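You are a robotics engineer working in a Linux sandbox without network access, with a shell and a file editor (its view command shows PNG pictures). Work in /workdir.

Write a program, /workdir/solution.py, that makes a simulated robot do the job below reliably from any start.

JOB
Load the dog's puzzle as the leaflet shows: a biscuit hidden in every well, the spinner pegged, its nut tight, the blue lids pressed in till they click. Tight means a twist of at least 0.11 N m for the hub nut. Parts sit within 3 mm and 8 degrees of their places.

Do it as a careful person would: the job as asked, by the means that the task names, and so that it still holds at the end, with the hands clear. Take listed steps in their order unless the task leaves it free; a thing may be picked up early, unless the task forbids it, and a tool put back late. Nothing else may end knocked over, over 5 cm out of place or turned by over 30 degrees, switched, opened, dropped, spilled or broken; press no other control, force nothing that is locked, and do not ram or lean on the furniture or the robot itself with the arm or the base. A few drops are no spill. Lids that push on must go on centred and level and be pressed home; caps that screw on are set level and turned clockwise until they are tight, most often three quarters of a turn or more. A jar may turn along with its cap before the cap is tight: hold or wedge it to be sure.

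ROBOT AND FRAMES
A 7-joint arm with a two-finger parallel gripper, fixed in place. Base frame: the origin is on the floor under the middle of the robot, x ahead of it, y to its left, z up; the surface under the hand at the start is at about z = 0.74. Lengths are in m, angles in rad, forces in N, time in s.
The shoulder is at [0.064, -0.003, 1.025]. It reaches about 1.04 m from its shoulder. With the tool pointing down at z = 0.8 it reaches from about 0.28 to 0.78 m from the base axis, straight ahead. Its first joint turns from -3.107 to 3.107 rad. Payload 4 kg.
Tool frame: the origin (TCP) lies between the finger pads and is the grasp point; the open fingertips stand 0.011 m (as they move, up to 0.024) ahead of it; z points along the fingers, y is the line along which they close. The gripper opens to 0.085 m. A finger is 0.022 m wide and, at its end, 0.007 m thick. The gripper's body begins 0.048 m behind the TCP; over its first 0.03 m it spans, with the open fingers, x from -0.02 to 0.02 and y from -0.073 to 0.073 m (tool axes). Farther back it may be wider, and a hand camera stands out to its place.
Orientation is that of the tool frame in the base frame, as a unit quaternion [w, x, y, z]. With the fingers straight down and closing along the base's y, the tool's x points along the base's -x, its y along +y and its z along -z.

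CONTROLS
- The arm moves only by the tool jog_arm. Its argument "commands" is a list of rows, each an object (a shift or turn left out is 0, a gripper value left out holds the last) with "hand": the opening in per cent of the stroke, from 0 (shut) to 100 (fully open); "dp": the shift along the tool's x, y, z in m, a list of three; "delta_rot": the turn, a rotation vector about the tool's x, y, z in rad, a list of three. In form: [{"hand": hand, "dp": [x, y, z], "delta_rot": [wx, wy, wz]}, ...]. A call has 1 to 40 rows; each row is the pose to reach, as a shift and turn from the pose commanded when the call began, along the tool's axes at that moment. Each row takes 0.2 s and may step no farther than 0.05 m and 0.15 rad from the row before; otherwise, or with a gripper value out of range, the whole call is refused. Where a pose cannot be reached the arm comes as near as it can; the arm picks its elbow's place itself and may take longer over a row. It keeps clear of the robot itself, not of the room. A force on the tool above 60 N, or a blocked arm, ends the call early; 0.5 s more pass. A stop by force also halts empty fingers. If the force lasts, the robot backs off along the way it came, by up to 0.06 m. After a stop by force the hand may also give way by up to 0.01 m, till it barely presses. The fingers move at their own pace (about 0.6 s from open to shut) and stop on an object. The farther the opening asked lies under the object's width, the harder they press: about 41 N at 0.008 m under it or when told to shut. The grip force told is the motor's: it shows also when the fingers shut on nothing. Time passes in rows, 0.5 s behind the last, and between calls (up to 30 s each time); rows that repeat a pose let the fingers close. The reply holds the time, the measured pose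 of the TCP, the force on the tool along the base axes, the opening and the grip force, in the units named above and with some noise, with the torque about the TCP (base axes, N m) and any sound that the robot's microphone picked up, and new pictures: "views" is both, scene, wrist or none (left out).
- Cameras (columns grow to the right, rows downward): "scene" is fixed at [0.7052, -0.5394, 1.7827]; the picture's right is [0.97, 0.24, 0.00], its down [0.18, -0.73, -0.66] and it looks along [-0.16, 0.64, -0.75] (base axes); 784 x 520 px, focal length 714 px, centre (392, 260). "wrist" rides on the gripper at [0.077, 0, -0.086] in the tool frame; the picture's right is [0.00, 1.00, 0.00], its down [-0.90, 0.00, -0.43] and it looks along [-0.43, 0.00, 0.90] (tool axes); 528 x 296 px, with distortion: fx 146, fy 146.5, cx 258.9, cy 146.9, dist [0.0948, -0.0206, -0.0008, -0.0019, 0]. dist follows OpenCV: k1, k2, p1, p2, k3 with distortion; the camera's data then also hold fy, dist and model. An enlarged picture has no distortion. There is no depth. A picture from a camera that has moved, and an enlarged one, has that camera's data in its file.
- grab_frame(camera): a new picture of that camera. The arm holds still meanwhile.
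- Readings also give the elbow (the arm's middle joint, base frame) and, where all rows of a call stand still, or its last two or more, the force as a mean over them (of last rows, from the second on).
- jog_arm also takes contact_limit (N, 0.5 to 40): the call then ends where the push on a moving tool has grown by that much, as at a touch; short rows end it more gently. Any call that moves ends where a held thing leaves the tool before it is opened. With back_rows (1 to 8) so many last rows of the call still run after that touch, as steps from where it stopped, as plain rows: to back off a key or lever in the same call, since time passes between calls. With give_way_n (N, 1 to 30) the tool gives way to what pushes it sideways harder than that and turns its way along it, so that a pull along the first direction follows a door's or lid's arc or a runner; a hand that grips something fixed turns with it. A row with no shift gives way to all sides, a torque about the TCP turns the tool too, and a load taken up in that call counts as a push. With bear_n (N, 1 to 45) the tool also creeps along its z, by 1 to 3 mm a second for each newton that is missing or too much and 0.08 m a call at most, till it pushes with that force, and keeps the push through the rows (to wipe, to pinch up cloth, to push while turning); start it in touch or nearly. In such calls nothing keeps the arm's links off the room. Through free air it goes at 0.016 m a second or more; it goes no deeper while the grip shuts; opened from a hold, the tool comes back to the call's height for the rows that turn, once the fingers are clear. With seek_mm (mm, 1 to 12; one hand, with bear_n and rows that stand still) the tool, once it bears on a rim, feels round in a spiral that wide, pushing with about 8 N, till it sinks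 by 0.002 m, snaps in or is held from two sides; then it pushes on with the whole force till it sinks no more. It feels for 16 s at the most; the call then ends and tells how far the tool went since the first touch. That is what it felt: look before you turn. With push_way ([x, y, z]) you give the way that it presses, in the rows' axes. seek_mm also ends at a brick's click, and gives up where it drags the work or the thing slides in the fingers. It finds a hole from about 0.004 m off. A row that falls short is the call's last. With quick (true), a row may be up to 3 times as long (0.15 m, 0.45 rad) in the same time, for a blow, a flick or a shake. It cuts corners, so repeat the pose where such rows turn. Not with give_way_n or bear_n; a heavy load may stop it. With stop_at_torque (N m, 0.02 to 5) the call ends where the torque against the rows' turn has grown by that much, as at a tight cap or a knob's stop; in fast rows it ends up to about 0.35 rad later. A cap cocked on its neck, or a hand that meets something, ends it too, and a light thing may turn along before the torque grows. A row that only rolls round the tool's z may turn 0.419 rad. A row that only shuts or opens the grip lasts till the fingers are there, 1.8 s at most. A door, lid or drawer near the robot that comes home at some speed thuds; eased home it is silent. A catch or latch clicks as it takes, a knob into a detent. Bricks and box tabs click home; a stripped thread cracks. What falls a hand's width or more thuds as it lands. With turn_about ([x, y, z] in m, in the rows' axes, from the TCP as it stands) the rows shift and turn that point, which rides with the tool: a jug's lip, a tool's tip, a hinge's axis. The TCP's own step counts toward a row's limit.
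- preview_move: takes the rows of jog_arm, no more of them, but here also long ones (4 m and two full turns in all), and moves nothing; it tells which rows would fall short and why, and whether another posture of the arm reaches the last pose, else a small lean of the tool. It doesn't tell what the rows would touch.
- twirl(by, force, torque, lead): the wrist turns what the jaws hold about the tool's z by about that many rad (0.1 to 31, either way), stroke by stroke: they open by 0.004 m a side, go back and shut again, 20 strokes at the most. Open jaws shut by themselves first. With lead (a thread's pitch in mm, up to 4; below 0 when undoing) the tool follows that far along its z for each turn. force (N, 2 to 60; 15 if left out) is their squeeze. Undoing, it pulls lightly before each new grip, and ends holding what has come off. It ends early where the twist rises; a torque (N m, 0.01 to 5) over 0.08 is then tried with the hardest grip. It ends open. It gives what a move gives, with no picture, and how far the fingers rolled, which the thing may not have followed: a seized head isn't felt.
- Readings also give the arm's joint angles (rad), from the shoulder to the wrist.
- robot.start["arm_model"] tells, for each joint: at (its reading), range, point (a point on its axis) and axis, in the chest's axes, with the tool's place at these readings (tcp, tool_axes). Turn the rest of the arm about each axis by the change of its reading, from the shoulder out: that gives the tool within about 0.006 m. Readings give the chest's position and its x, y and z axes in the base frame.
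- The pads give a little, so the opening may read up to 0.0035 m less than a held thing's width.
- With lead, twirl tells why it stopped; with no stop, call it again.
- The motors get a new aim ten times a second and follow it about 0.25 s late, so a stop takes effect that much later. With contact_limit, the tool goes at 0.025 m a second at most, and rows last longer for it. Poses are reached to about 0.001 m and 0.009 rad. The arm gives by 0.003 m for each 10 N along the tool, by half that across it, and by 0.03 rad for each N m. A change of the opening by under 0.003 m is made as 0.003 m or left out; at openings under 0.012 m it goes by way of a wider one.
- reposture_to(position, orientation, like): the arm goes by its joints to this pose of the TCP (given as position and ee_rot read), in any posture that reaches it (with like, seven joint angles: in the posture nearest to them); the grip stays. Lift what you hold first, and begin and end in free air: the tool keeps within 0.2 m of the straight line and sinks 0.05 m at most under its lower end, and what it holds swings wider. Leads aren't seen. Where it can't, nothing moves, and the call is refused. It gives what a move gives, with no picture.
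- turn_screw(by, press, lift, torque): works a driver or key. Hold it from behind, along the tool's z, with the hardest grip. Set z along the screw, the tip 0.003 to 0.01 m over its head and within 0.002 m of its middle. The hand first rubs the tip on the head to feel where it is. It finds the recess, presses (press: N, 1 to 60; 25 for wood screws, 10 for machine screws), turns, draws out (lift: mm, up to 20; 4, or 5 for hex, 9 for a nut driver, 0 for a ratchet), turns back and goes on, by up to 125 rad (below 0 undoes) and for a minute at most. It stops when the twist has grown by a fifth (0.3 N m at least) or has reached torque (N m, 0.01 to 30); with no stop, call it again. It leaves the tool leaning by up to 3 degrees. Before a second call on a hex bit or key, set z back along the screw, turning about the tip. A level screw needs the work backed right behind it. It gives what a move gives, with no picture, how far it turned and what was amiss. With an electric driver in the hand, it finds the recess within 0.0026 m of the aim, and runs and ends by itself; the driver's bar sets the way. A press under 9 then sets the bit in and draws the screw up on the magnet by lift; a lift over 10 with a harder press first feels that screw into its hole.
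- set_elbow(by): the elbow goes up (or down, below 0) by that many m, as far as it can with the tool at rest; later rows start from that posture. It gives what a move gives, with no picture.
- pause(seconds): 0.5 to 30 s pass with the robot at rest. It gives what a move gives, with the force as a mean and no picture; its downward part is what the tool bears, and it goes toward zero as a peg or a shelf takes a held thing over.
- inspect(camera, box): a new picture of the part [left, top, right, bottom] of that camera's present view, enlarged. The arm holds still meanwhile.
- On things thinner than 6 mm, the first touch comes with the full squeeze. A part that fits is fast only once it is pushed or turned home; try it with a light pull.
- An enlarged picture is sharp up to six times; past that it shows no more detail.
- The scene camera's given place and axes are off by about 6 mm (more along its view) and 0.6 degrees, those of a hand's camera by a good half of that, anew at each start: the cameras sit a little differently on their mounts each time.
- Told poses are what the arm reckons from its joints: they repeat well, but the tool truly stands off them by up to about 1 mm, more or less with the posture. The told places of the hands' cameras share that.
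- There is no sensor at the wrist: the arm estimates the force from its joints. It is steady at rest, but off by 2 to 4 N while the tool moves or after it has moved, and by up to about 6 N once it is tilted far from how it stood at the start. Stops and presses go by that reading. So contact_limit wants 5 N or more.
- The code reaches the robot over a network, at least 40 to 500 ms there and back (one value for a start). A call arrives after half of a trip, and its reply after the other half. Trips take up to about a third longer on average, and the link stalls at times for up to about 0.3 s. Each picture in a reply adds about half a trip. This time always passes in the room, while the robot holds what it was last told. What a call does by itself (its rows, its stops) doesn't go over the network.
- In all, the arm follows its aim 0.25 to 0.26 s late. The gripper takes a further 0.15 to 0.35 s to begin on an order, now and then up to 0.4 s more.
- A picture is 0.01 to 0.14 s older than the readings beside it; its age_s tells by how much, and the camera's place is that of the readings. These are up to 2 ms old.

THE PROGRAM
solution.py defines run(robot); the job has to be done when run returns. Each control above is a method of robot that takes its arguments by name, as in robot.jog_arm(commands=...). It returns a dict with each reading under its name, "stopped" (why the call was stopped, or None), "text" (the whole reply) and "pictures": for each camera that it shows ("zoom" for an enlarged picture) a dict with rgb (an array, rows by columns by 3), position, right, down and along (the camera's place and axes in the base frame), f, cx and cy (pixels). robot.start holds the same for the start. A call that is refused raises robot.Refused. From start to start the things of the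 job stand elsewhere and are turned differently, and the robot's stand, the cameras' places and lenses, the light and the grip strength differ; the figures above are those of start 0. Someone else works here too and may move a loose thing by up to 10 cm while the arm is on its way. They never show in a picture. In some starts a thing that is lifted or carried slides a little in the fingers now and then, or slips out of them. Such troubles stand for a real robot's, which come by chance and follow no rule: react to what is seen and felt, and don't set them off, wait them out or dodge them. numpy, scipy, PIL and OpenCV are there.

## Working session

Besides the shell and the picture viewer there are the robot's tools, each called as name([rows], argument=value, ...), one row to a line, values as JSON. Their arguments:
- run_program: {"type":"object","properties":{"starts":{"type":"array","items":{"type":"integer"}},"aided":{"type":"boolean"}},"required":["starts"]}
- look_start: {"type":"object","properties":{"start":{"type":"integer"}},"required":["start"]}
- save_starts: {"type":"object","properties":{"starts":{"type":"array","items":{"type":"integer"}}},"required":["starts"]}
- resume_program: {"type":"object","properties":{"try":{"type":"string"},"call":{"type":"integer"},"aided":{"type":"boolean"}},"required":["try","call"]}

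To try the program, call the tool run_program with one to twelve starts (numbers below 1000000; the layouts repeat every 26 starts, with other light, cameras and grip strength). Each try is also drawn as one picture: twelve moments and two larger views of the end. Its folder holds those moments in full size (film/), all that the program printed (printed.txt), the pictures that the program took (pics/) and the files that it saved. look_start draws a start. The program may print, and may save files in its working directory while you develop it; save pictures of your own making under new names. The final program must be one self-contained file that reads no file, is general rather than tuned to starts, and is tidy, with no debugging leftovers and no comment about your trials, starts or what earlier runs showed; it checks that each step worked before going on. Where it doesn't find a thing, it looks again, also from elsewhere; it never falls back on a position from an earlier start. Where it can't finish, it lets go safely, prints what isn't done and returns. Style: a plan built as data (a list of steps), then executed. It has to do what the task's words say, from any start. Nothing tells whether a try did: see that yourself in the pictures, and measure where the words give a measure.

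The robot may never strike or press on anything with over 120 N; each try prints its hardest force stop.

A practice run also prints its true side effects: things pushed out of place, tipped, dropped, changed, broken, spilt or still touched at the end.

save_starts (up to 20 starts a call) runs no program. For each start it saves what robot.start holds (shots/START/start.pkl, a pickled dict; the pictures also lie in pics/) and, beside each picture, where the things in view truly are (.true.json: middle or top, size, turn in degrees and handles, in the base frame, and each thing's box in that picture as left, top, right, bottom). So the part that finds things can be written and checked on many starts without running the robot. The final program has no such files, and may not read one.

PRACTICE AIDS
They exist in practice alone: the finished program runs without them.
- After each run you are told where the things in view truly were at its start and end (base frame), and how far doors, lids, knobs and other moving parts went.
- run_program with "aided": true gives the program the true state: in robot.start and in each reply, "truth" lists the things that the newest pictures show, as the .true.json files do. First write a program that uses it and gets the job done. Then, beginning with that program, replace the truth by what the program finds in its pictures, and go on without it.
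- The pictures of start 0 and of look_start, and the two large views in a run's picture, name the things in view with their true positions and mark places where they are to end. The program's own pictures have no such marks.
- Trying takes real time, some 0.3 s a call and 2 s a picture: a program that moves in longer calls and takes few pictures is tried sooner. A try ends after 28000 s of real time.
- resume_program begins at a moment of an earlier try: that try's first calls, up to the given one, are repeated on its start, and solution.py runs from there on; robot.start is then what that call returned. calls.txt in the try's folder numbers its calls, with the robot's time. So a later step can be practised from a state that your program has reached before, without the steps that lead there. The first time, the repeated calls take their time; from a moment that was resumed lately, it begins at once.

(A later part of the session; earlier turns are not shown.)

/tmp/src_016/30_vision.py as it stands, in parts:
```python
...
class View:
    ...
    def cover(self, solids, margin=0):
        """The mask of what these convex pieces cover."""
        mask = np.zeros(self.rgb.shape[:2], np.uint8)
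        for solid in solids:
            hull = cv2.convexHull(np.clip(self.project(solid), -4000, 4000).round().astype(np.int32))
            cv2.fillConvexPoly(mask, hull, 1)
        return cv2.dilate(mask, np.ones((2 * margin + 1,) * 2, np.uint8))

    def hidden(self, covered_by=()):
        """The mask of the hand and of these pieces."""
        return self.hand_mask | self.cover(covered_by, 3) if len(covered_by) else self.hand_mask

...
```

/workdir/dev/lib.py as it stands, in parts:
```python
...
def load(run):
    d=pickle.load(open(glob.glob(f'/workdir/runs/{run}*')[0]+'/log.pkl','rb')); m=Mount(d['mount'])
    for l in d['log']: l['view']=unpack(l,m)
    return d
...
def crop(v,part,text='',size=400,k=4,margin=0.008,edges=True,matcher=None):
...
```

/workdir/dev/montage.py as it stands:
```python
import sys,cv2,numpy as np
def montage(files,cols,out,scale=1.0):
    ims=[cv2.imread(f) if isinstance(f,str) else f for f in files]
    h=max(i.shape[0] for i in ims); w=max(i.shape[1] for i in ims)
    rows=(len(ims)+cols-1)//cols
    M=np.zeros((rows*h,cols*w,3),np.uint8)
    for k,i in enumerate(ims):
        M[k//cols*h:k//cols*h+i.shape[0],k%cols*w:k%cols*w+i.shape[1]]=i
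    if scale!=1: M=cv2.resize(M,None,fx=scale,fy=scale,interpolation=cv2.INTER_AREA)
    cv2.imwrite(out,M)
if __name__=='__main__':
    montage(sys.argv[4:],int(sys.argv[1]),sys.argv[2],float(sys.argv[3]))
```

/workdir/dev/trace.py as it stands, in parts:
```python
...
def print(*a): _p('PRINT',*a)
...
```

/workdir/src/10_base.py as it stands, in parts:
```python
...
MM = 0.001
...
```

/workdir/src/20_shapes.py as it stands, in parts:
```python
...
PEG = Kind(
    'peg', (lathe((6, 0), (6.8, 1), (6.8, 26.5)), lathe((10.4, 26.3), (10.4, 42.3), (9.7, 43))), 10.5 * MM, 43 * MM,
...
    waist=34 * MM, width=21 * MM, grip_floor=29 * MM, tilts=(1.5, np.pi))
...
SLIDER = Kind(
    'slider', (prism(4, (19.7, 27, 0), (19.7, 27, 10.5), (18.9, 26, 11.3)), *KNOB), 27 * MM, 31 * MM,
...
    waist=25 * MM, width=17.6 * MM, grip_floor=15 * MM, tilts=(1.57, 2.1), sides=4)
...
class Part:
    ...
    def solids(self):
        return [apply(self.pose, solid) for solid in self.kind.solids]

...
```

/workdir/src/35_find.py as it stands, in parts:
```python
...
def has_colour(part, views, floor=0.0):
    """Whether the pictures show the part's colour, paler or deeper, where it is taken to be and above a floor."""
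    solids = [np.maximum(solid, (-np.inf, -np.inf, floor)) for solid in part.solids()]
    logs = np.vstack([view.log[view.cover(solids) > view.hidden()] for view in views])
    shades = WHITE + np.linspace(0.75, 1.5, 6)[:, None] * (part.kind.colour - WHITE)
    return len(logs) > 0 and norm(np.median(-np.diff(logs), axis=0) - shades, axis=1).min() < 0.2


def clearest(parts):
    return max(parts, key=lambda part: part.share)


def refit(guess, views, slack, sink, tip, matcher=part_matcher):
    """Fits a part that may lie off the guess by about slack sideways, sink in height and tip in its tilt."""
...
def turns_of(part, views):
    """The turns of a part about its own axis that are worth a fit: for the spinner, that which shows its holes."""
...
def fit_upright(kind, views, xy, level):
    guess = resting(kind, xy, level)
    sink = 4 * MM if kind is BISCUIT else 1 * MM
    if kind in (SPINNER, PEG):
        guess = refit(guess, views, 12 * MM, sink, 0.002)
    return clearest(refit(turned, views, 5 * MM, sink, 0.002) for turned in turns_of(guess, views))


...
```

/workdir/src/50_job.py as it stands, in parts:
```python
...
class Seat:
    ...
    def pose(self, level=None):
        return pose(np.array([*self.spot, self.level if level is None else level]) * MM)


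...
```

View /workdir/tmp/m.png

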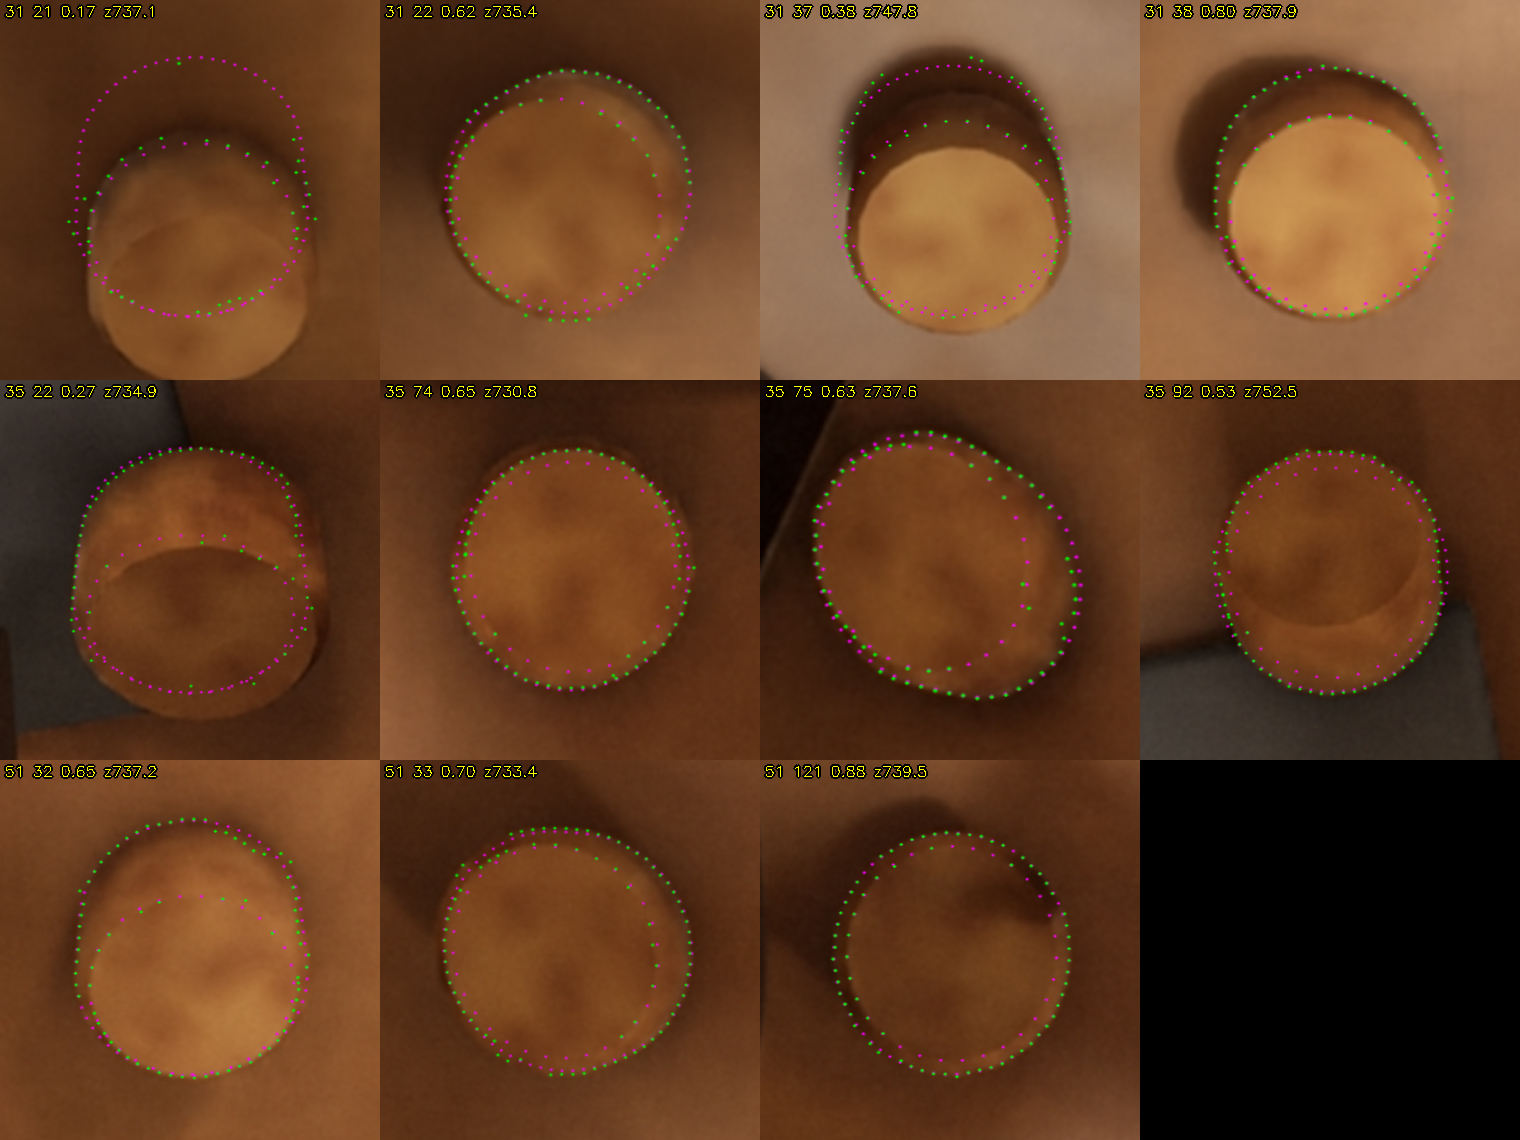

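```bash
cd /workdir && sed -n '203,256p;463,468p' runs/020_start38/trace.txt | grep -v -E "shares|fit_board" | sed -E 's/ +/ /g'| cut -c1-170; echo; sed -n '385,397p' runs/020_start33/trace.txt | cut -c1-150; grep -E "see_seated -> <slider" runs/020_start*/trace.txt | sed -E 's/ +/ /g' | cut -c6-150; sed -n '50,57p;690,697p' runs/020_start51/trace.txt | cut -c1-170
```

```text
 ! 250 reposture_to {} F [0.2, 3.2, 0.1] gap 0.01 [171.9 -22.2 53.4] [ 0.2 0.4 160.3] [S] stopped: the held thing left the tool; the commanded pose is now the measured on
PRINT cover track well 1 with a slider: the arm stopped on its way: the held thing left the tool; the commanded pose is now the measured one
recover t=649 call=250
place slider@(25.5, 40) t=649 call=250
 #72 see_seated
 see_seated -> None 
 search_near <slider [657.8 343.1 827.4] [ 0.3 0.3 115.2] 0.83> t=652 call=254
 #73 search_near
 #74 search_near
 <slider [708. 317.1 762. ] [-80.4 95.6 48. ] 0.88>
 choose -> <slider [487.2 351.7 739.7] [-0. 0. 68.2] 0.77>
 pick <slider [487.2 351.7 739.7] [-0. 0. 68.2] 0.77> [598.6 490.7 768. ] [ -0. -0. -45.1] t=669 call=262
 #76 examine
 #77 examine
 adopt <slider [487. 351.4 739.9] [ 0. 0. 68.2] 0.84> true-est [ 0. 0.6 -0.4] tilt 0
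 #78 pick
 adopt <slider [487. 351.4 740.1] [ 0. 0. 68.3] 0.85> true-est [-0. 0.6 -0.6] tilt 0
 lower True off [-0.1 -0.1 -0.1] [ 0.1 -0.1 0.1] part 
 #79 pick
 held [-5.3 0.1 40.6] [ 0.6 -8.6 -7.9] gap 0.0177 lean 0.15
 set_in slider@(25.5, 40) t=714 call=278
 #80 measure_held
 slide [-0.2 -0.2 -1. ] [-0.1 -0.6 0.4] 0.98
 measure_held -> True [-5.3 0.3 40.7] [ 0.5 -8.6 -8.2] 0.93 true-est [0.1 0.2 0.3] tilt 0
 peck [4. 0.] [29.6 40.7 -0.7] [-0.2 -0.5 90.2] F [ 0. -0.3 5.8]
 peck [3.63 0.34] [29.2 40.5 -1. ] [-0.2 -0.5 90.2] F [ 0. -0.2 5.4]
 peck [ 4.06 -0.7 ] [29.8 39.1 -4.4] [-0.2 -0.1 90.2] F [ 3.1 -0.6 1. ]
 feel_in -> True
 ! 301 jog_arm {'bear_n': 10} F [-0.4, -2.6, 8.5] gap 0.0177 [30. 39.7 -8. ] [ 0. -0.3 90.2] 
 set_in -> True
 slide_home slider@(25.5, 40) t=746 call=301
 #82 see_seated
 see_seated -> <slider [25.1 40.2 -8. ] [ 0.1 -0.2 1.3] 0.98> true-est [-0.3 0. 0.5] tilt 0
place slider@(104.5, 40) t=756 call=307
 #84 see_seated
 see_seated -> None 
 choose -> <slider [708. 317.1 762. ] [-80.4 95.6 48. ] 0.88>
 pick <slider [708. 317.1 762. ] [-80.4 95.6 48. ] 0.88> [654.4 434.8 768. ] [ -0. -0. -45.1] t=760 call=311
 #85 examine
 #86 examine
 adopt <slider [707.9 317. 763.1] [-79.4 95.2 47.6] 0.95> true-est [-0.4 0.5 -0.9] tilt 118
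 #87 pick
 adopt <slider [707.7 317. 762.5] [-79.7 95.2 47.5] 0.91> true-est [-0.3 0.5 -0.3] tilt 118
 ! 323 jog_arm {'contact_limit': 14} F [1.9, 0.9, 1.9] gap 0.0299 [S] stopped in row 8: touch
 lower False off [ 6.5 0.9 -31.9] [-0. 0. 0.1] part 
PRINT cover track well 2 with a slider: the slider did not get between the fingers
recover t=1518 call=692
place slider@(104.5, 40) t=1520 call=693
PRINT cover track well 2 with a slider: the place is out of reach
recover t=1520 call=693
place slider@(104.5, 40) t=1520 call=693
PRINT cover track well 2 with a slider: the place is out of reach

  ! 476 jog_arm {'bear_n': 15} F [-1.2, -0.2, 10.1] gap 0.0175   
  ! 477 jog_arm {'bear_n': 25} F [-7.5, -0.4, 19.8] gap 0.0175   heard: snap
place peg@(-72, -38) t=1028 call=480
      #124 shares [0.941]
    fit_board [ 0.1 -0.7 -0. ] [-0.  0. -0.]
    #125 see_seated
  see_seated -> <peg [-71.5 -37.7 -14.8] [-0.1  0.1 -0. ] 0.98> true-est [ 0.2  0.  -1.4] tilt 0
place slider@(25.5, 40) t=1031 call=484
      #126 shares [1.]
    fit_board [-0.2  0.3  0. ] [0. 0. 0.]
    #127 see_seated
  see_seated -> None 
    survey [1] t=1035 call=488
020_start26/trace.txt: see_seated -> <slider [24.6 39.3 -8. ] [-0.4 0.2 -0.3] 0.98> true-est [ 0.2 -0.5 0.2] tilt 0
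020_start26/trace.txt: see_seated -> <slider [105.1 39.3 -7.9] [ 0.3 -0.1 0.1] 0.96> true-est [ 0.1 -0.6 0.1] tilt 0
020_start26/trace.txt: see_seated -> <slider [24.7 39.6 -7.4] [-0.1 0.1 -0.1] 0.74> true-est [-0.2 -0.6 -0.4] tilt 0
020_start26/trace.txt: see_seated -> <slider [105.4 39.3 -7.8] [-0. 0. -0.1] 0.62> true-est [0.2 0.2 0.1] tilt 0
020_start27/trace.txt: see_seated -> <slider [24.9 40.5 -7.7] [-0.1 0. 0. ] 0.94> true-est [-0.9 1.3 -0.6] tilt 0
020_start27/trace.txt: see_seated -> <slider [104.8 41.1 -6. ] [-0.2 -0.2 90.5] 0.82> true-est [-0.6 1.8 -2.2] tilt 0
020_start27/trace.txt: see_seated -> <slider [24.7 40.1 -9.1] [ 0. 0. -0.] 0.99> true-est [-0.2 1.2 0.8] tilt 0
020_start27/trace.txt: see_seated -> <slider [104.4 40.4 -6.5] [-0.2 0.2 90.3] 0.88> true-est [ 0.2 1.6 -1.8] tilt 0
020_start29/trace.txt: see_seated -> <slider [25. 39.9 -8.2] [-0. -0.1 0.7] 0.91> true-est [0.3 1.1 0.7] tilt 0
020_start29/trace.txt: see_seated -> <slider [104.3 39.3 -5.1] [-0.1 -0.1 91.1] 0.75> true-est [-0.5 0.4 -2.3] tilt 0
020_start29/trace.txt: see_seated -> <slider [104.3 39.3 -5.1] [-0.1 -0.1 91.1] 0.75> true-est [-0.5 0.4 -2.3] tilt 0
020_start29/trace.txt: see_seated -> <slider [25.1 40.6 -9.2] [-0. 0. 0.3] 0.74> true-est [-0.8 0.9 1.7] tilt 0
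020_start29/trace.txt: see_seated -> <slider [104.5 39.4 -5.3] [ 0. -0.1 90.7] 0.81> true-est [-0.7 0.6 -2.2] tilt 0
020_start31/trace.txt: see_seated -> <slider [25.4 39.7 -7.8] [-0. 0.1 -0.1] 0.86> true-est [-1.4 0.8 -1.5] tilt 0
020_start31/trace.txt: see_seated -> <slider [105.3 40.2 -8.1] [ 0.1 -0.4 -0.5] 0.90> true-est [-1.6 1. -1.1] tilt 0
020_start31/trace.txt: see_seated -> <slider [25.2 40.2 -5.4] [0. 0. 0.1] 0.60> true-est [-2.1 0.8 -3.8] tilt 0
020_start31/trace.txt: see_seated -> <slider [105.1 39.9 -5.4] [-0.1 -0.1 -0.3] 0.83> true-est [-1.9 1.5 -3.9] tilt 0
020_start33/trace.txt: see_seated -> <slider [25.7 40.4 -7.6] [ 0.1 -0.1 -0.3] 0.85> true-est [ 0.2 -0.1 0.4] tilt 0
020_start33/trace.txt: see_seated -> <slider [104.9 40.1 -8. ] [ 0.1 -0.2 0.3] 0.94> true-est [-0. 0.3 0.7] tilt 0
020_start35/trace.txt: see_seated -> <slider [26. 39.9 -7.5] [ 0.1 -0.1 0.4] 0.97> true-est [-0.8 0.2 -0.2] tilt 0
020_start35/trace.txt: see_seated -> <slider [103.7 42.4 -4.9] [ 0.3 -0.2 0.1] 0.91> true-est [-2.2 -0.4 -2.8] tilt 0
020_start38/trace.txt: see_seated -> <slider [25.1 40.2 -8. ] [ 0.1 -0.2 1.3] 0.98> true-est [-0.3 0. 0.5] tilt 0
020_start51/trace.txt: see_seated -> <slider [26.6 41. -7.4] [ 0. -0.2 89.9] 0.96> true-est [-0.5 0.2 1.2] tilt 0
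020_start51/trace.txt: see_seated -> <slider [104.9 41.5 -7. ] [ 0.1 -0.1 0.1] 0.96> true-est [-1.5 0.3 0.7] tilt 0
020_start51/trace.txt: see_seated -> <slider [27.3 40.4 -7.9] [-0.1 -0.2 89.8] 0.87> true-est [-0.8 0.4 1.6] tilt 0
020_start51/trace.txt: see_seated -> <slider [105. 39.9 -5.1] [ 0. -0.1 90.6] 0.99> true-est [ 0.2 1.2 -1.1] tilt 0
    #29 pick
    adopt <biscuit [160.5 702.6 739.5] [ 0. -0. -0.] 0.62> true-est [-1.5  0.4 -0. ] tilt 0
    lower True off [-0.8  0.2 -0.1] [-0.1 -0.   0.1] part 
    #30 pick
  held [ 7.6  0.1 29.8] [ -4.6  16.8 -29.9] gap 0.024 lean 0.3
  set_in biscuit@(-37, 0) t=177 call=86
    REFUSED reposture_to it found no way there; nothing moved
PRINT put a biscuit into spinner well 2: it found no way there; nothing moved
    lower True off [-0.9 -0.1  0. ] [ 0.  -0.1 -0. ] part 
    #246 pick
  held [-9.9  0.1 28.4] [-22.8 -32.4  67.4] gap 0.0232 lean 0.65
  set_in biscuit@(112, -40) t=1886 call=786
      #247 measure_held
      slide [-0.8  0.8  7. ] [ 0.3 -0.1  0. ] 0.93
    measure_held -> False [-5.3 -0.9 23.2] [-22.6 -32.1  67.5] 0.93 true-est [ 0.   0.5 -5.4] tilt 0
PRINT put a biscuit into lid well 3: the biscuit can not be set in as it is held
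```

```bash
cd /workdir && grep -h -B1 "measure_held -> False" runs/020_start{29,35}/trace.txt | sed -E 's/ +/ /g' | cut -c1-150; grep -B5 "measure_held -> False" runs/020_start{29,35}/trace.txt | grep " held" | cut -c1-130; echo; grep -h -E "twirl|see_seated -> <nut" runs/020_start*/trace.txt | grep -E "stopped|seated" | sed -E 's/ +/ /g; s/\{.*\}//; s/the twist at the wrist rose to the//' | cut -c1-140; grep -h "snap" runs/020_start*/trace.txt | grep -o -E "bear_n.: [0-9]+|jog_arm \{\}" | sort | uniq -c; for s in 26 27 29 31 33 35 38 51; do awk '/set_in/&&!/->/{k=$2;n=0} /peck/{n++} /feel_in/{printf "%s:%d%s ",substr(k,1,3),n,($3=="True"?"":"F")}END{print ""}' runs/020_start$s/trace.txt; done; cd dev; python - <<'E'
exec(open('lib.py').read())
ims=[]
d=load('020_start27'); 
for i,l in enumerate(d['log']):
    if l['tag']=='examine' and norm(l['view'].carrier[:2,3]-(0.409,0.048))<0.01:
        v=l['view']; p=fit_upright(PEG,[v],(0.409,0.048),0.741); logs=v.log[v.cover(p.solids())>v.hidden()]; print(i,np.median(-np.diff(logs),axis=0)); ims.append(crop(v,p,str(i),400,3)); break
for r,i,spot in (('020_start33',127,(25.5,40)),('020_start29',None,(104.5,40)),('020_start26',None,(104.5,40))):
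    d=load(r)
    if i is None: i=max(k for k,l in enumerate(d['log']) if l['tag']=='see_seated')
    l=d['log'][i]; v=l['view']; b=l['board']; m=partial(part_matcher,floor=b[2,3]-0.5*MM)
    home=Part(SLIDER,b@pose(np.r_[spot,-8]*MM))
    f=clearest(refit(t,[v],s*MM,2*MM,0.02,m) for s in(1.5,4) for t in turns_of(home,[v]))
    g=refit(home,[v],1.5*MM,0.2*MM,0.002,m)
    print(r,i,f.share,(inv(b)@f.pose)[:3,3]*1000,has_colour(f,[v],b[2,3]),g.share,(inv(b)@g.pose)[:3,3]*1000)
    ims.append(crop(v,g,f'{r[-2:]} {i}',400,3,matcher=m))
montage(ims,4,'/workdir/tmp/m.png',1)
E
```

```text
 slide [ 0.3 0.4 -2.3] [ 0.2 -0.1 -0. ] 0.91
 measure_held -> False [-4. 0.2 30.6] [-4.3 -7.7 60. ] 0.91 true-est [ 0.5 0.6 -0.7] tilt 0
--
 slide [-0.9 0.2 -0.8] [ 0.3 2.5 -0.4] 0.93
 measure_held -> False [-1.5 0.3 39.9] [ 0.1 -2.6 -6.7] 0.93 true-est [ 0. -0.5 -0.3] tilt 0
runs/020_start29/trace.txt-  held [-4.1  0.1 28.3] [-4.4 -7.8 60. ] gap 0.0231 lean 0.15
runs/020_start35/trace.txt-  held [-0.6  0.4 39.1] [-0.1 -0.1 -7.1] gap 0.0176 lean 0.0

 ! 234 twirl  F [0.6, -0.1, -0.5] gap 0.0445 [S] fingers rolled: 11.03 | strokes: 6 | stopped:  torque asked for
 see_seated -> <nut [-72.1 0.3 27.5] [ -0. 0. -18.3] 0.78> true-est [-0.3 -0. -2.3] tilt 0
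 see_seated -> <nut [-72.1 0.3 27.5] [ -0. 0. -18.3] 0.78> true-est [-0.3 -0. -2.3] tilt 0
 ! 208 twirl  F [-0.7, 0.4, 0.4] gap 0.0439 [S] fingers rolled: 11.03 | strokes: 6 | stopped:  torque asked for
 see_seated -> <nut [-71.8 -0.5 27.3] [ 0. -0. 45.2] 0.65> true-est [ 0.2 1.1 -2.6] tilt 0
 see_seated -> <nut [-71.8 -0.5 27.3] [ 0. -0. 45.2] 0.65> true-est [ 0.2 1.1 -2.6] tilt 0
 ! 206 twirl  F [-0.5, 0.2, 0.1] gap 0.0445 [S] fingers rolled: 11.205 | strokes: 6 | stopped:  torque asked for
 see_seated -> <nut [-72. -0.2 27.2] [-0. 0. -0.4] 0.73> true-est [ 0.2 0.4 -1.7] tilt 0
 see_seated -> <nut [-72. -0.2 27.2] [-0. 0. -0.4] 0.73> true-est [ 0.2 0.4 -1.7] tilt 0
 ! 321 twirl  F [-0.4, 0.7, -0.9] gap 0.0452 [S] fingers rolled: 11.205 | strokes: 6 | stopped:  torque asked for
 see_seated -> <nut [-71.5 -0.4 26.7] [ 0. 0. 11.3] 0.73> true-est [-1.6 0.6 -2.9] tilt 0
 see_seated -> <nut [-71.5 -0.4 26.7] [ 0. 0. 11.3] 0.73> true-est [-1.6 0.6 -2.9] tilt 0
 ! 212 twirl  F [-1.3, -1.7, 0.5] gap 0.0439 [S] fingers rolled: 11.03 | strokes: 6 | stopped:  torque asked for
 see_seated -> <nut [-71.7 -0.1 27.3] [ 0. 0. 29.5] 0.66> true-est [-0.1 0.3 -1.6] tilt 0
 see_seated -> <nut [-71.7 -0.1 27.3] [ 0. 0. 29.5] 0.66> true-est [-0.1 0.3 -1.6] tilt 0
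 ! 251 twirl  F [-0.3, -0.3, 1.3] gap 0.044 [S] fingers rolled: 11.03 | strokes: 6 | stopped:  torque asked for
 see_seated -> <nut [-72.1 -0.5 26.9] [0. 0. 3.3] 0.70> true-est [ 0.2 -0.6 -1.6] tilt 0
 see_seated -> <nut [-72.1 -0.5 26.9] [0. 0. 3.3] 0.70> true-est [ 0.2 -0.6 -1.6] tilt 0
 ! 191 twirl  F [2.2, -0.4, -0.3] gap 0.0444 [S] fingers rolled: 11.013 | strokes: 6 | stopped:  torque asked for
 see_seated -> <nut [-72. -0.2 27.6] [ 0. 0. 40.1] 0.74> true-est [-0.3 1. -2.1] tilt 0
 see_seated -> <nut [-72. -0.2 27.6] [ 0. 0. 40.1] 0.74> true-est [-0.3 1. -2.1] tilt 0
 ! 287 twirl  F [-0.7, -1.6, -1.3] gap 0.0444 [S] fingers rolled: 11.554 | strokes: 7 | stopped:  torque asked for
 see_seated -> <nut [-71.7 -0.3 26.6] [ 0. 0. 20.7] 0.71> true-est [-1.1 0.5 0.1] tilt 0
 see_seated -> <nut [-71.7 -0.3 26.6] [ 0. 0. 20.7] 0.71> true-est [-1.1 0.5 0.1] tilt 0
      4 bear_n': 15
      7 bear_n': 25
      7 bear_n': 35
spi:1 peg:1 nut:1 sli:1 sli:2 blu:2 blu:1 blu:2 
spi:1 peg:1 nut:1 sli:3 sli:1 blu:3 blu:1 blu:1 
spi:1 peg:1 nut:1 sli:1 sli:1 blu:1 blu:1 blu:2 
spi:3 peg:1 nut:3 sli:3 sli:1 blu:2 blu:1 blu:1 
spi:1 peg:1 nut:1 sli:3 sli:1 blu:1 blu:1 blu:3 
spi:3 peg:1 nut:1 sli:3 sli:1 
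spi:1 peg:2 nut:1 sli:3 
spi:3 peg:1 nut:2 sli:1 sli:1 blu:3 blu:3 blu:1 
42 [1.1505 0.2482]
020_start33 127 0.9807692307692307 [25.4654 39.8976 -3.5794] True 0.49504950495049505 [25.161  40.4398 -7.9358]
020_start29 127 0.8051948051948052 [104.4952  39.3873  -5.2526] True 0.5657894736842105 [105.0082  39.248   -7.981 ]
020_start26 157 0.618421052631579 [105.4101  39.3351  -7.8104] True 0.5657894736842105 [105.4064  39.3242  -7.9964]
```

View /workdir/tmp/m.png

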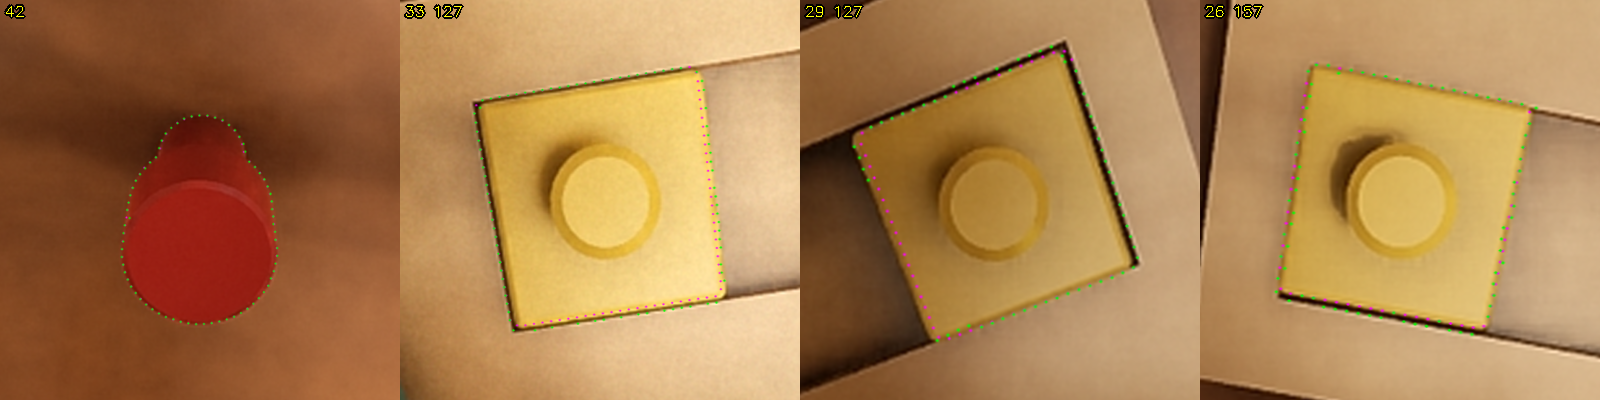

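```bash
cd /workdir && wc -l src/* && cat src/10_base* src/20_shapes*
```

```text
   87 src/10_base.py
  168 src/20_shapes.py
  283 src/30_vision.py
  136 src/35_find.py
   93 src/36_room.py
  127 src/40_arm.py
  222 src/45_plan.py
  583 src/50_job.py
   68 src/60_run.py
 1767 total
"""Loads the dog's puzzle as its leaflet shows.

The job is the list of steps that make_plan() builds. Every part is found in pictures, measured from close by with a
fit of its outline, gripped, measured again in the fingers, set into its seat by touch and checked there.
Lengths are in m and angles in rad; a pose is a 4 x 4 matrix.
"""
from contextlib import suppress
from dataclasses import dataclass
from functools import partial
from itertools import combinations

import cv2
import numpy as np
from numpy.linalg import inv, norm
from scipy import ndimage
from scipy.sparse.csgraph import dijkstra
from scipy.spatial.transform import Rotation

MM = 0.001
UP = np.array([0.0, 0.0, 1.0])


class Trouble(Exception):
    """A step did not work out."""


# ---------------------------------------------------------------------------------------------------------- poses

def pose(place=(0, 0, 0), turn=(0, 0, 0)):
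    result = np.eye(4)
    result[:3, :3] = cv2.Rodrigues(np.array(turn, float))[0]
    result[:3, 3] = place
    return result


def spin(angle):
    return pose(turn=(0, 0, angle))


def pitch(angle):
    return pose(turn=(0, angle, 0))


def shifted(frame, by):
    return pose(by) @ frame


def apply(frame, points):
    return np.asarray(points) @ frame[:3, :3].T + frame[:3, 3]


def turn_of(frame):
    return Rotation.from_matrix(frame[:3, :3]).as_rotvec()


def yaw_of(frame):
    return np.arctan2(frame[1, 0] - frame[0, 1], frame[0, 0] + frame[1, 1])


def tilt_of(frame):
    return np.arccos(np.clip(frame[2, 2], -1, 1))


def level_at(frame, z):
    """A level pose at height z with the place and the turn that frame has from above."""
    return pose([*frame[:2, 3], z], (0, 0, yaw_of(frame)))


def apart(a, b):
    """The distance of two poses as seen from above."""
    return norm(a[:2, 3] - b[:2, 3])


def heading(angle):
    return np.array([np.cos(angle), np.sin(angle), 0.0])


def tool_pose(place, yaw, lean=0.0):
    """Fingers down with the camera's side towards yaw, then leant about the line along which they close."""
    return pose(place, (0, 0, yaw)) @ pose(turn=(np.pi, 0, 0)) @ pitch(lean)


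def hand_yaw(tool):
    """The direction of the camera's side."""
    return np.arctan2(tool[0, 1], -tool[1, 1])


# --------------------------------------------------------------------------------------------------------- shapes

def lathe(*profile):
    """The corners of a convex turned piece, from (radius, height) pairs in mm."""
    angles = np.arange(48) * np.pi / 24
    return np.vstack([np.c_[r * np.cos(angles), r * np.sin(angles), np.full(48, z)] for r, z in profile]) * MM


def prism(sides, *profile):
    """The corners of a prism with blunt edges, from (flat's distance, corner's distance, height) in mm."""
    corners = []
    for flat, corner, z in profile:
        half = min(np.arccos(flat / corner), np.pi / sides)
        corners += [corner * heading(2 * np.pi * k / sides + side * half) + z * UP
                    for k in range(sides) for side in (-1, 1)]
    return np.array(corners) * MM


def block(x, y, z):
    return np.array([[a, b, c] for a in x for b in y for c in z])


def circle(x, y, z, radius):
    """Points on a rim given in mm, each with the direction away from its middle."""
    outward = np.array([heading(a) for a in np.linspace(0, 2 * np.pi, int(16 + 1.5 * radius), endpoint=False)])
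    return np.c_[(np.array([x, y, z]) + radius * outward) * MM, outward]


def rectangle(x, y, half_x, half_y, way):
    """Points on a rectangle given in mm, each with the direction out of it (way 1) or into it (way -1)."""
    rows = []
    for side in (-1, 1):
        rows += [[(x + t) * MM, (y + side * half_y) * MM, 0, 0, side * way, 0] for t in np.arange(3 - half_x, half_x - 2, 5)]
        rows += [[(x + side * half_x) * MM, (y + t) * MM, 0, side * way, 0, 0] for t in np.arange(3 - half_y, half_y - 2, 5)]
    return np.array(rows)


@dataclass(frozen=True, eq=False)
class Kind:
    """A kind of part. Its frame lies in the middle of its underside, z up."""
    name: str
    solids: tuple           # convex pieces
    radius: float
    height: float
    colour: tuple           # log of red over green, and of green over blue
    tint: tuple             # weights of log red, green and blue whose sum is higher on the part than round it
    contrast: float         # by how much at least
    face: float             # the height of what shows most of it from above
    waist: float            # the height at which it is gripped
    width: float            # its width there
    grip_floor: float       # the fingertips stay above this height
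    tilts: tuple            # at which it can lie on a flat top, other than upright
    sides: int = 0          # how many turns of it look alike; 0 for a round part
    rims: tuple = ()        # rims that show in its top
    most_lean: float = 1.7  # of the fingers against its axis, when it is set in


KNOB = (lathe((7.6, 11), (7.6, 17)), lathe((7.6, 17), (8.8, 24), (8.8, 29), (7, 31)))
BISCUIT = Kind(
    'biscuit', (lathe((10.3, 0), (11.9, 2), (11.9, 13), (10.3, 15)),), 12 * MM, 15 * MM,
    colour=(0.35, 0.46), tint=(0.4, 0.4, 0.2), contrast=0.02, face=15 * MM,
    waist=7.5 * MM, width=24 * MM, grip_floor=3.5 * MM, tilts=(1.57,), rims=(circle(0, 0, 15, 10.4),))
SPINNER = Kind(
    'spinner', (lathe((55, 0), (55.8, 0.8), (55.8, 9.2), (55, 10)), lathe((15, 10), (15, 25))), 56 * MM, 25 * MM,
    colour=(-0.48, 0.1), tint=(-1, 1, 0), contrast=0.15, face=10 * MM,
    waist=18 * MM, width=30 * MM, grip_floor=12.5 * MM, tilts=(), sides=1,
    rims=(circle(0, -38, 9.7, 7.3), circle(0, 35, 9.7, 13.1), circle(0, 0, 25, 5.4)))
PEG = Kind(
    'peg', (lathe((6, 0), (6.8, 1), (6.8, 26.5)), lathe((10.4, 26.3), (10.4, 42.3), (9.7, 43))), 10.5 * MM, 43 * MM,
    colour=(0.64, 0.18), tint=(1, -1, 0), contrast=0.1, face=38 * MM,
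    waist=34 * MM, width=21 * MM, grip_floor=29 * MM, tilts=(1.5, np.pi))
NUT = Kind(
    'nut', (lathe((7.3, 0), (7.3, 5.3)), prism(6, (13.6, 14.8, 5.3), (13.6, 14.8, 15.5), (12.3, 13.3, 16.9))),
    15 * MM, 17 * MM, colour=(0.1, 0.08), tint=(-1.5, 0, 0.7), contrast=0.1, face=15 * MM,
    waist=10.5 * MM, width=30 * MM, grip_floor=5 * MM, tilts=(1.57, np.pi), sides=6, most_lean=0.06)
SLIDER = Kind(
    'slider', (prism(4, (19.7, 27, 0), (19.7, 27, 10.5), (18.9, 26, 11.3)), *KNOB), 27 * MM, 31 * MM,
    colour=(0.18, 0.58), tint=(0, 1, -1), contrast=0.1, face=11 * MM,
    waist=25 * MM, width=17.6 * MM, grip_floor=15 * MM, tilts=(1.57, 2.1), sides=4)
LID = Kind(
    'blue lid', (lathe((18.75, 0), (18.75, 10.6), (18, 11.4)), *KNOB), 19 * MM, 31 * MM,
    colour=(-0.15, -0.23), tint=(-1, 0, 1), contrast=0.2, face=11 * MM,
    waist=25 * MM, width=17.6 * MM, grip_floor=15 * MM, tilts=(1.57, 2.06), most_lean=0.4)
KINDS = (SPINNER, SLIDER, LID, PEG, NUT, BISCUIT)

# The board's frame lies in the middle of its top, x along it towards the lids' end. Its layout is in mm.
BOARD_HALF = np.array([140, 78]) * MM
BOARD_THICKNESS = 33.7 * MM
STUD = (-72, 0)
PEG_HOLE = (-72, -38)
SPINNER_WELLS = ((-107, 0), (-37, 0))
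TRACK_WELLS = ((25.5, 40), (104.5, 40))
LID_WELLS = ((18, -40), (65, -40), (112, -40))
STUD_SOLID = lathe((5, 0), (5, 25), (3, 35)) + np.array([*STUD, 0]) * MM
BOARD_EDGES = np.vstack(
    [rectangle(0, 0, 140.1, 78.1, -1), rectangle(65, 40, 59.9, 20.4, 1), circle(*PEG_HOLE, 0, 7.3)]
    + [circle(*well, 0, 14.3) for well in SPINNER_WELLS]
    + [circle(*well, -8, 14.3) for well in TRACK_WELLS + LID_WELLS]
    + [circle(*well, 0, 19.4) for well in LID_WELLS])


def board_solid(board):
    return apply(board, block((-BOARD_HALF[0], BOARD_HALF[0]), (-BOARD_HALF[1], BOARD_HALF[1]), (-BOARD_THICKNESS, 0)))


@dataclass(eq=False)
class Part:
    kind: Kind
    pose: np.ndarray
    share: float = 1.0      # of its edges that were found where they belong

    def solids(self):
        return [apply(self.pose, solid) for solid in self.kind.solids]

    def middle(self):
        return apply(self.pose, UP * self.kind.height / 2)

    def bottom(self):
        return np.vstack(self.solids())[:, 2].min()

    def moved(self, by):
        return Part(self.kind, by @ self.pose, self.share)

    def upright(self):
        return tilt_of(self.pose) < 0.13

    def is_at(self, other):
        way, kind = self.middle() - other.middle(), self.kind
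        return kind is other.kind and norm(way[:2]) < 1.2 * kind.radius and abs(way[2]) < 0.85 * kind.height

    def surroundings(self, margin=12 * MM):
        half = np.array([-1, 1]) * (self.kind.radius + margin)
        return self.middle() + block(half, half, np.array([-0.5, 0.5]) * self.kind.height)


def fingertip(gap):
    """How far the fingertips stand ahead of the TCP at this opening."""
    return np.sqrt(0.0572 ** 2 - (gap / 2 - 0.0049) ** 2) - 0.0327


def hand_solids(gap):
    """The pieces of the hand that its own camera sees, in the tool's frame."""
    tip, inner = fingertip(gap), gap / 2
    pieces = [block((-0.022, 0.03), (-0.04, 0.04), (-0.06, -0.048))]
    for side in (-1, 1):
        pad = block((-0.0115, 0.0115), side * np.array([inner, inner + 0.008]), (tip - 0.04, tip))
        link = block((-0.014, 0.014), side * np.array([inner + 0.005, inner + 0.016]), (tip - 0.045, tip - 0.013))
        knuckle = np.vstack([block((-0.02, 0.02), side * np.array([inner, inner + 0.03]), [tip - 0.04]),
                             block((-0.02, 0.02), side * np.array([0.008, 0.075]), [-0.06])])
        pieces += [pad, link, knuckle]
    return pieces


def hand_balls(gap):
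    """Balls (x, y, z, radius) that cover the hand and the wrist, in the tool's frame."""
    tip, inner = fingertip(gap), gap / 2
    balls = [(0, 0, -0.068, 0.03), (0.085, 0, -0.1, 0.027), (0.055, 0, -0.115, 0.022), (-0.047, 0, -0.108, 0.025),
             (0, 0, -0.3095, 0.065)]
    balls += [(0, 0, -z, 0.048) for z in np.arange(0.115, 0.3, 0.03)]
    for side in (-1, 1):
        for x in (-0.007, 0, 0.007):
            balls += [(x, side * (inner + 0.0035), tip - back, 0.004) for back in (0.004, 0.011)]
            balls += [(x, side * (inner + 0.008), tip - back, 0.008) for back in (0.021, 0.032)]
        balls += [(0, side * (inner + 0.016), tip - 0.046, 0.018), (0, side * (0.036 + inner / 2), -0.045, 0.019),
                  (0, side * 0.054, -0.068, 0.021), (0.06, side * 0.028, -0.15, 0.025)]
    return np.array(balls)
```

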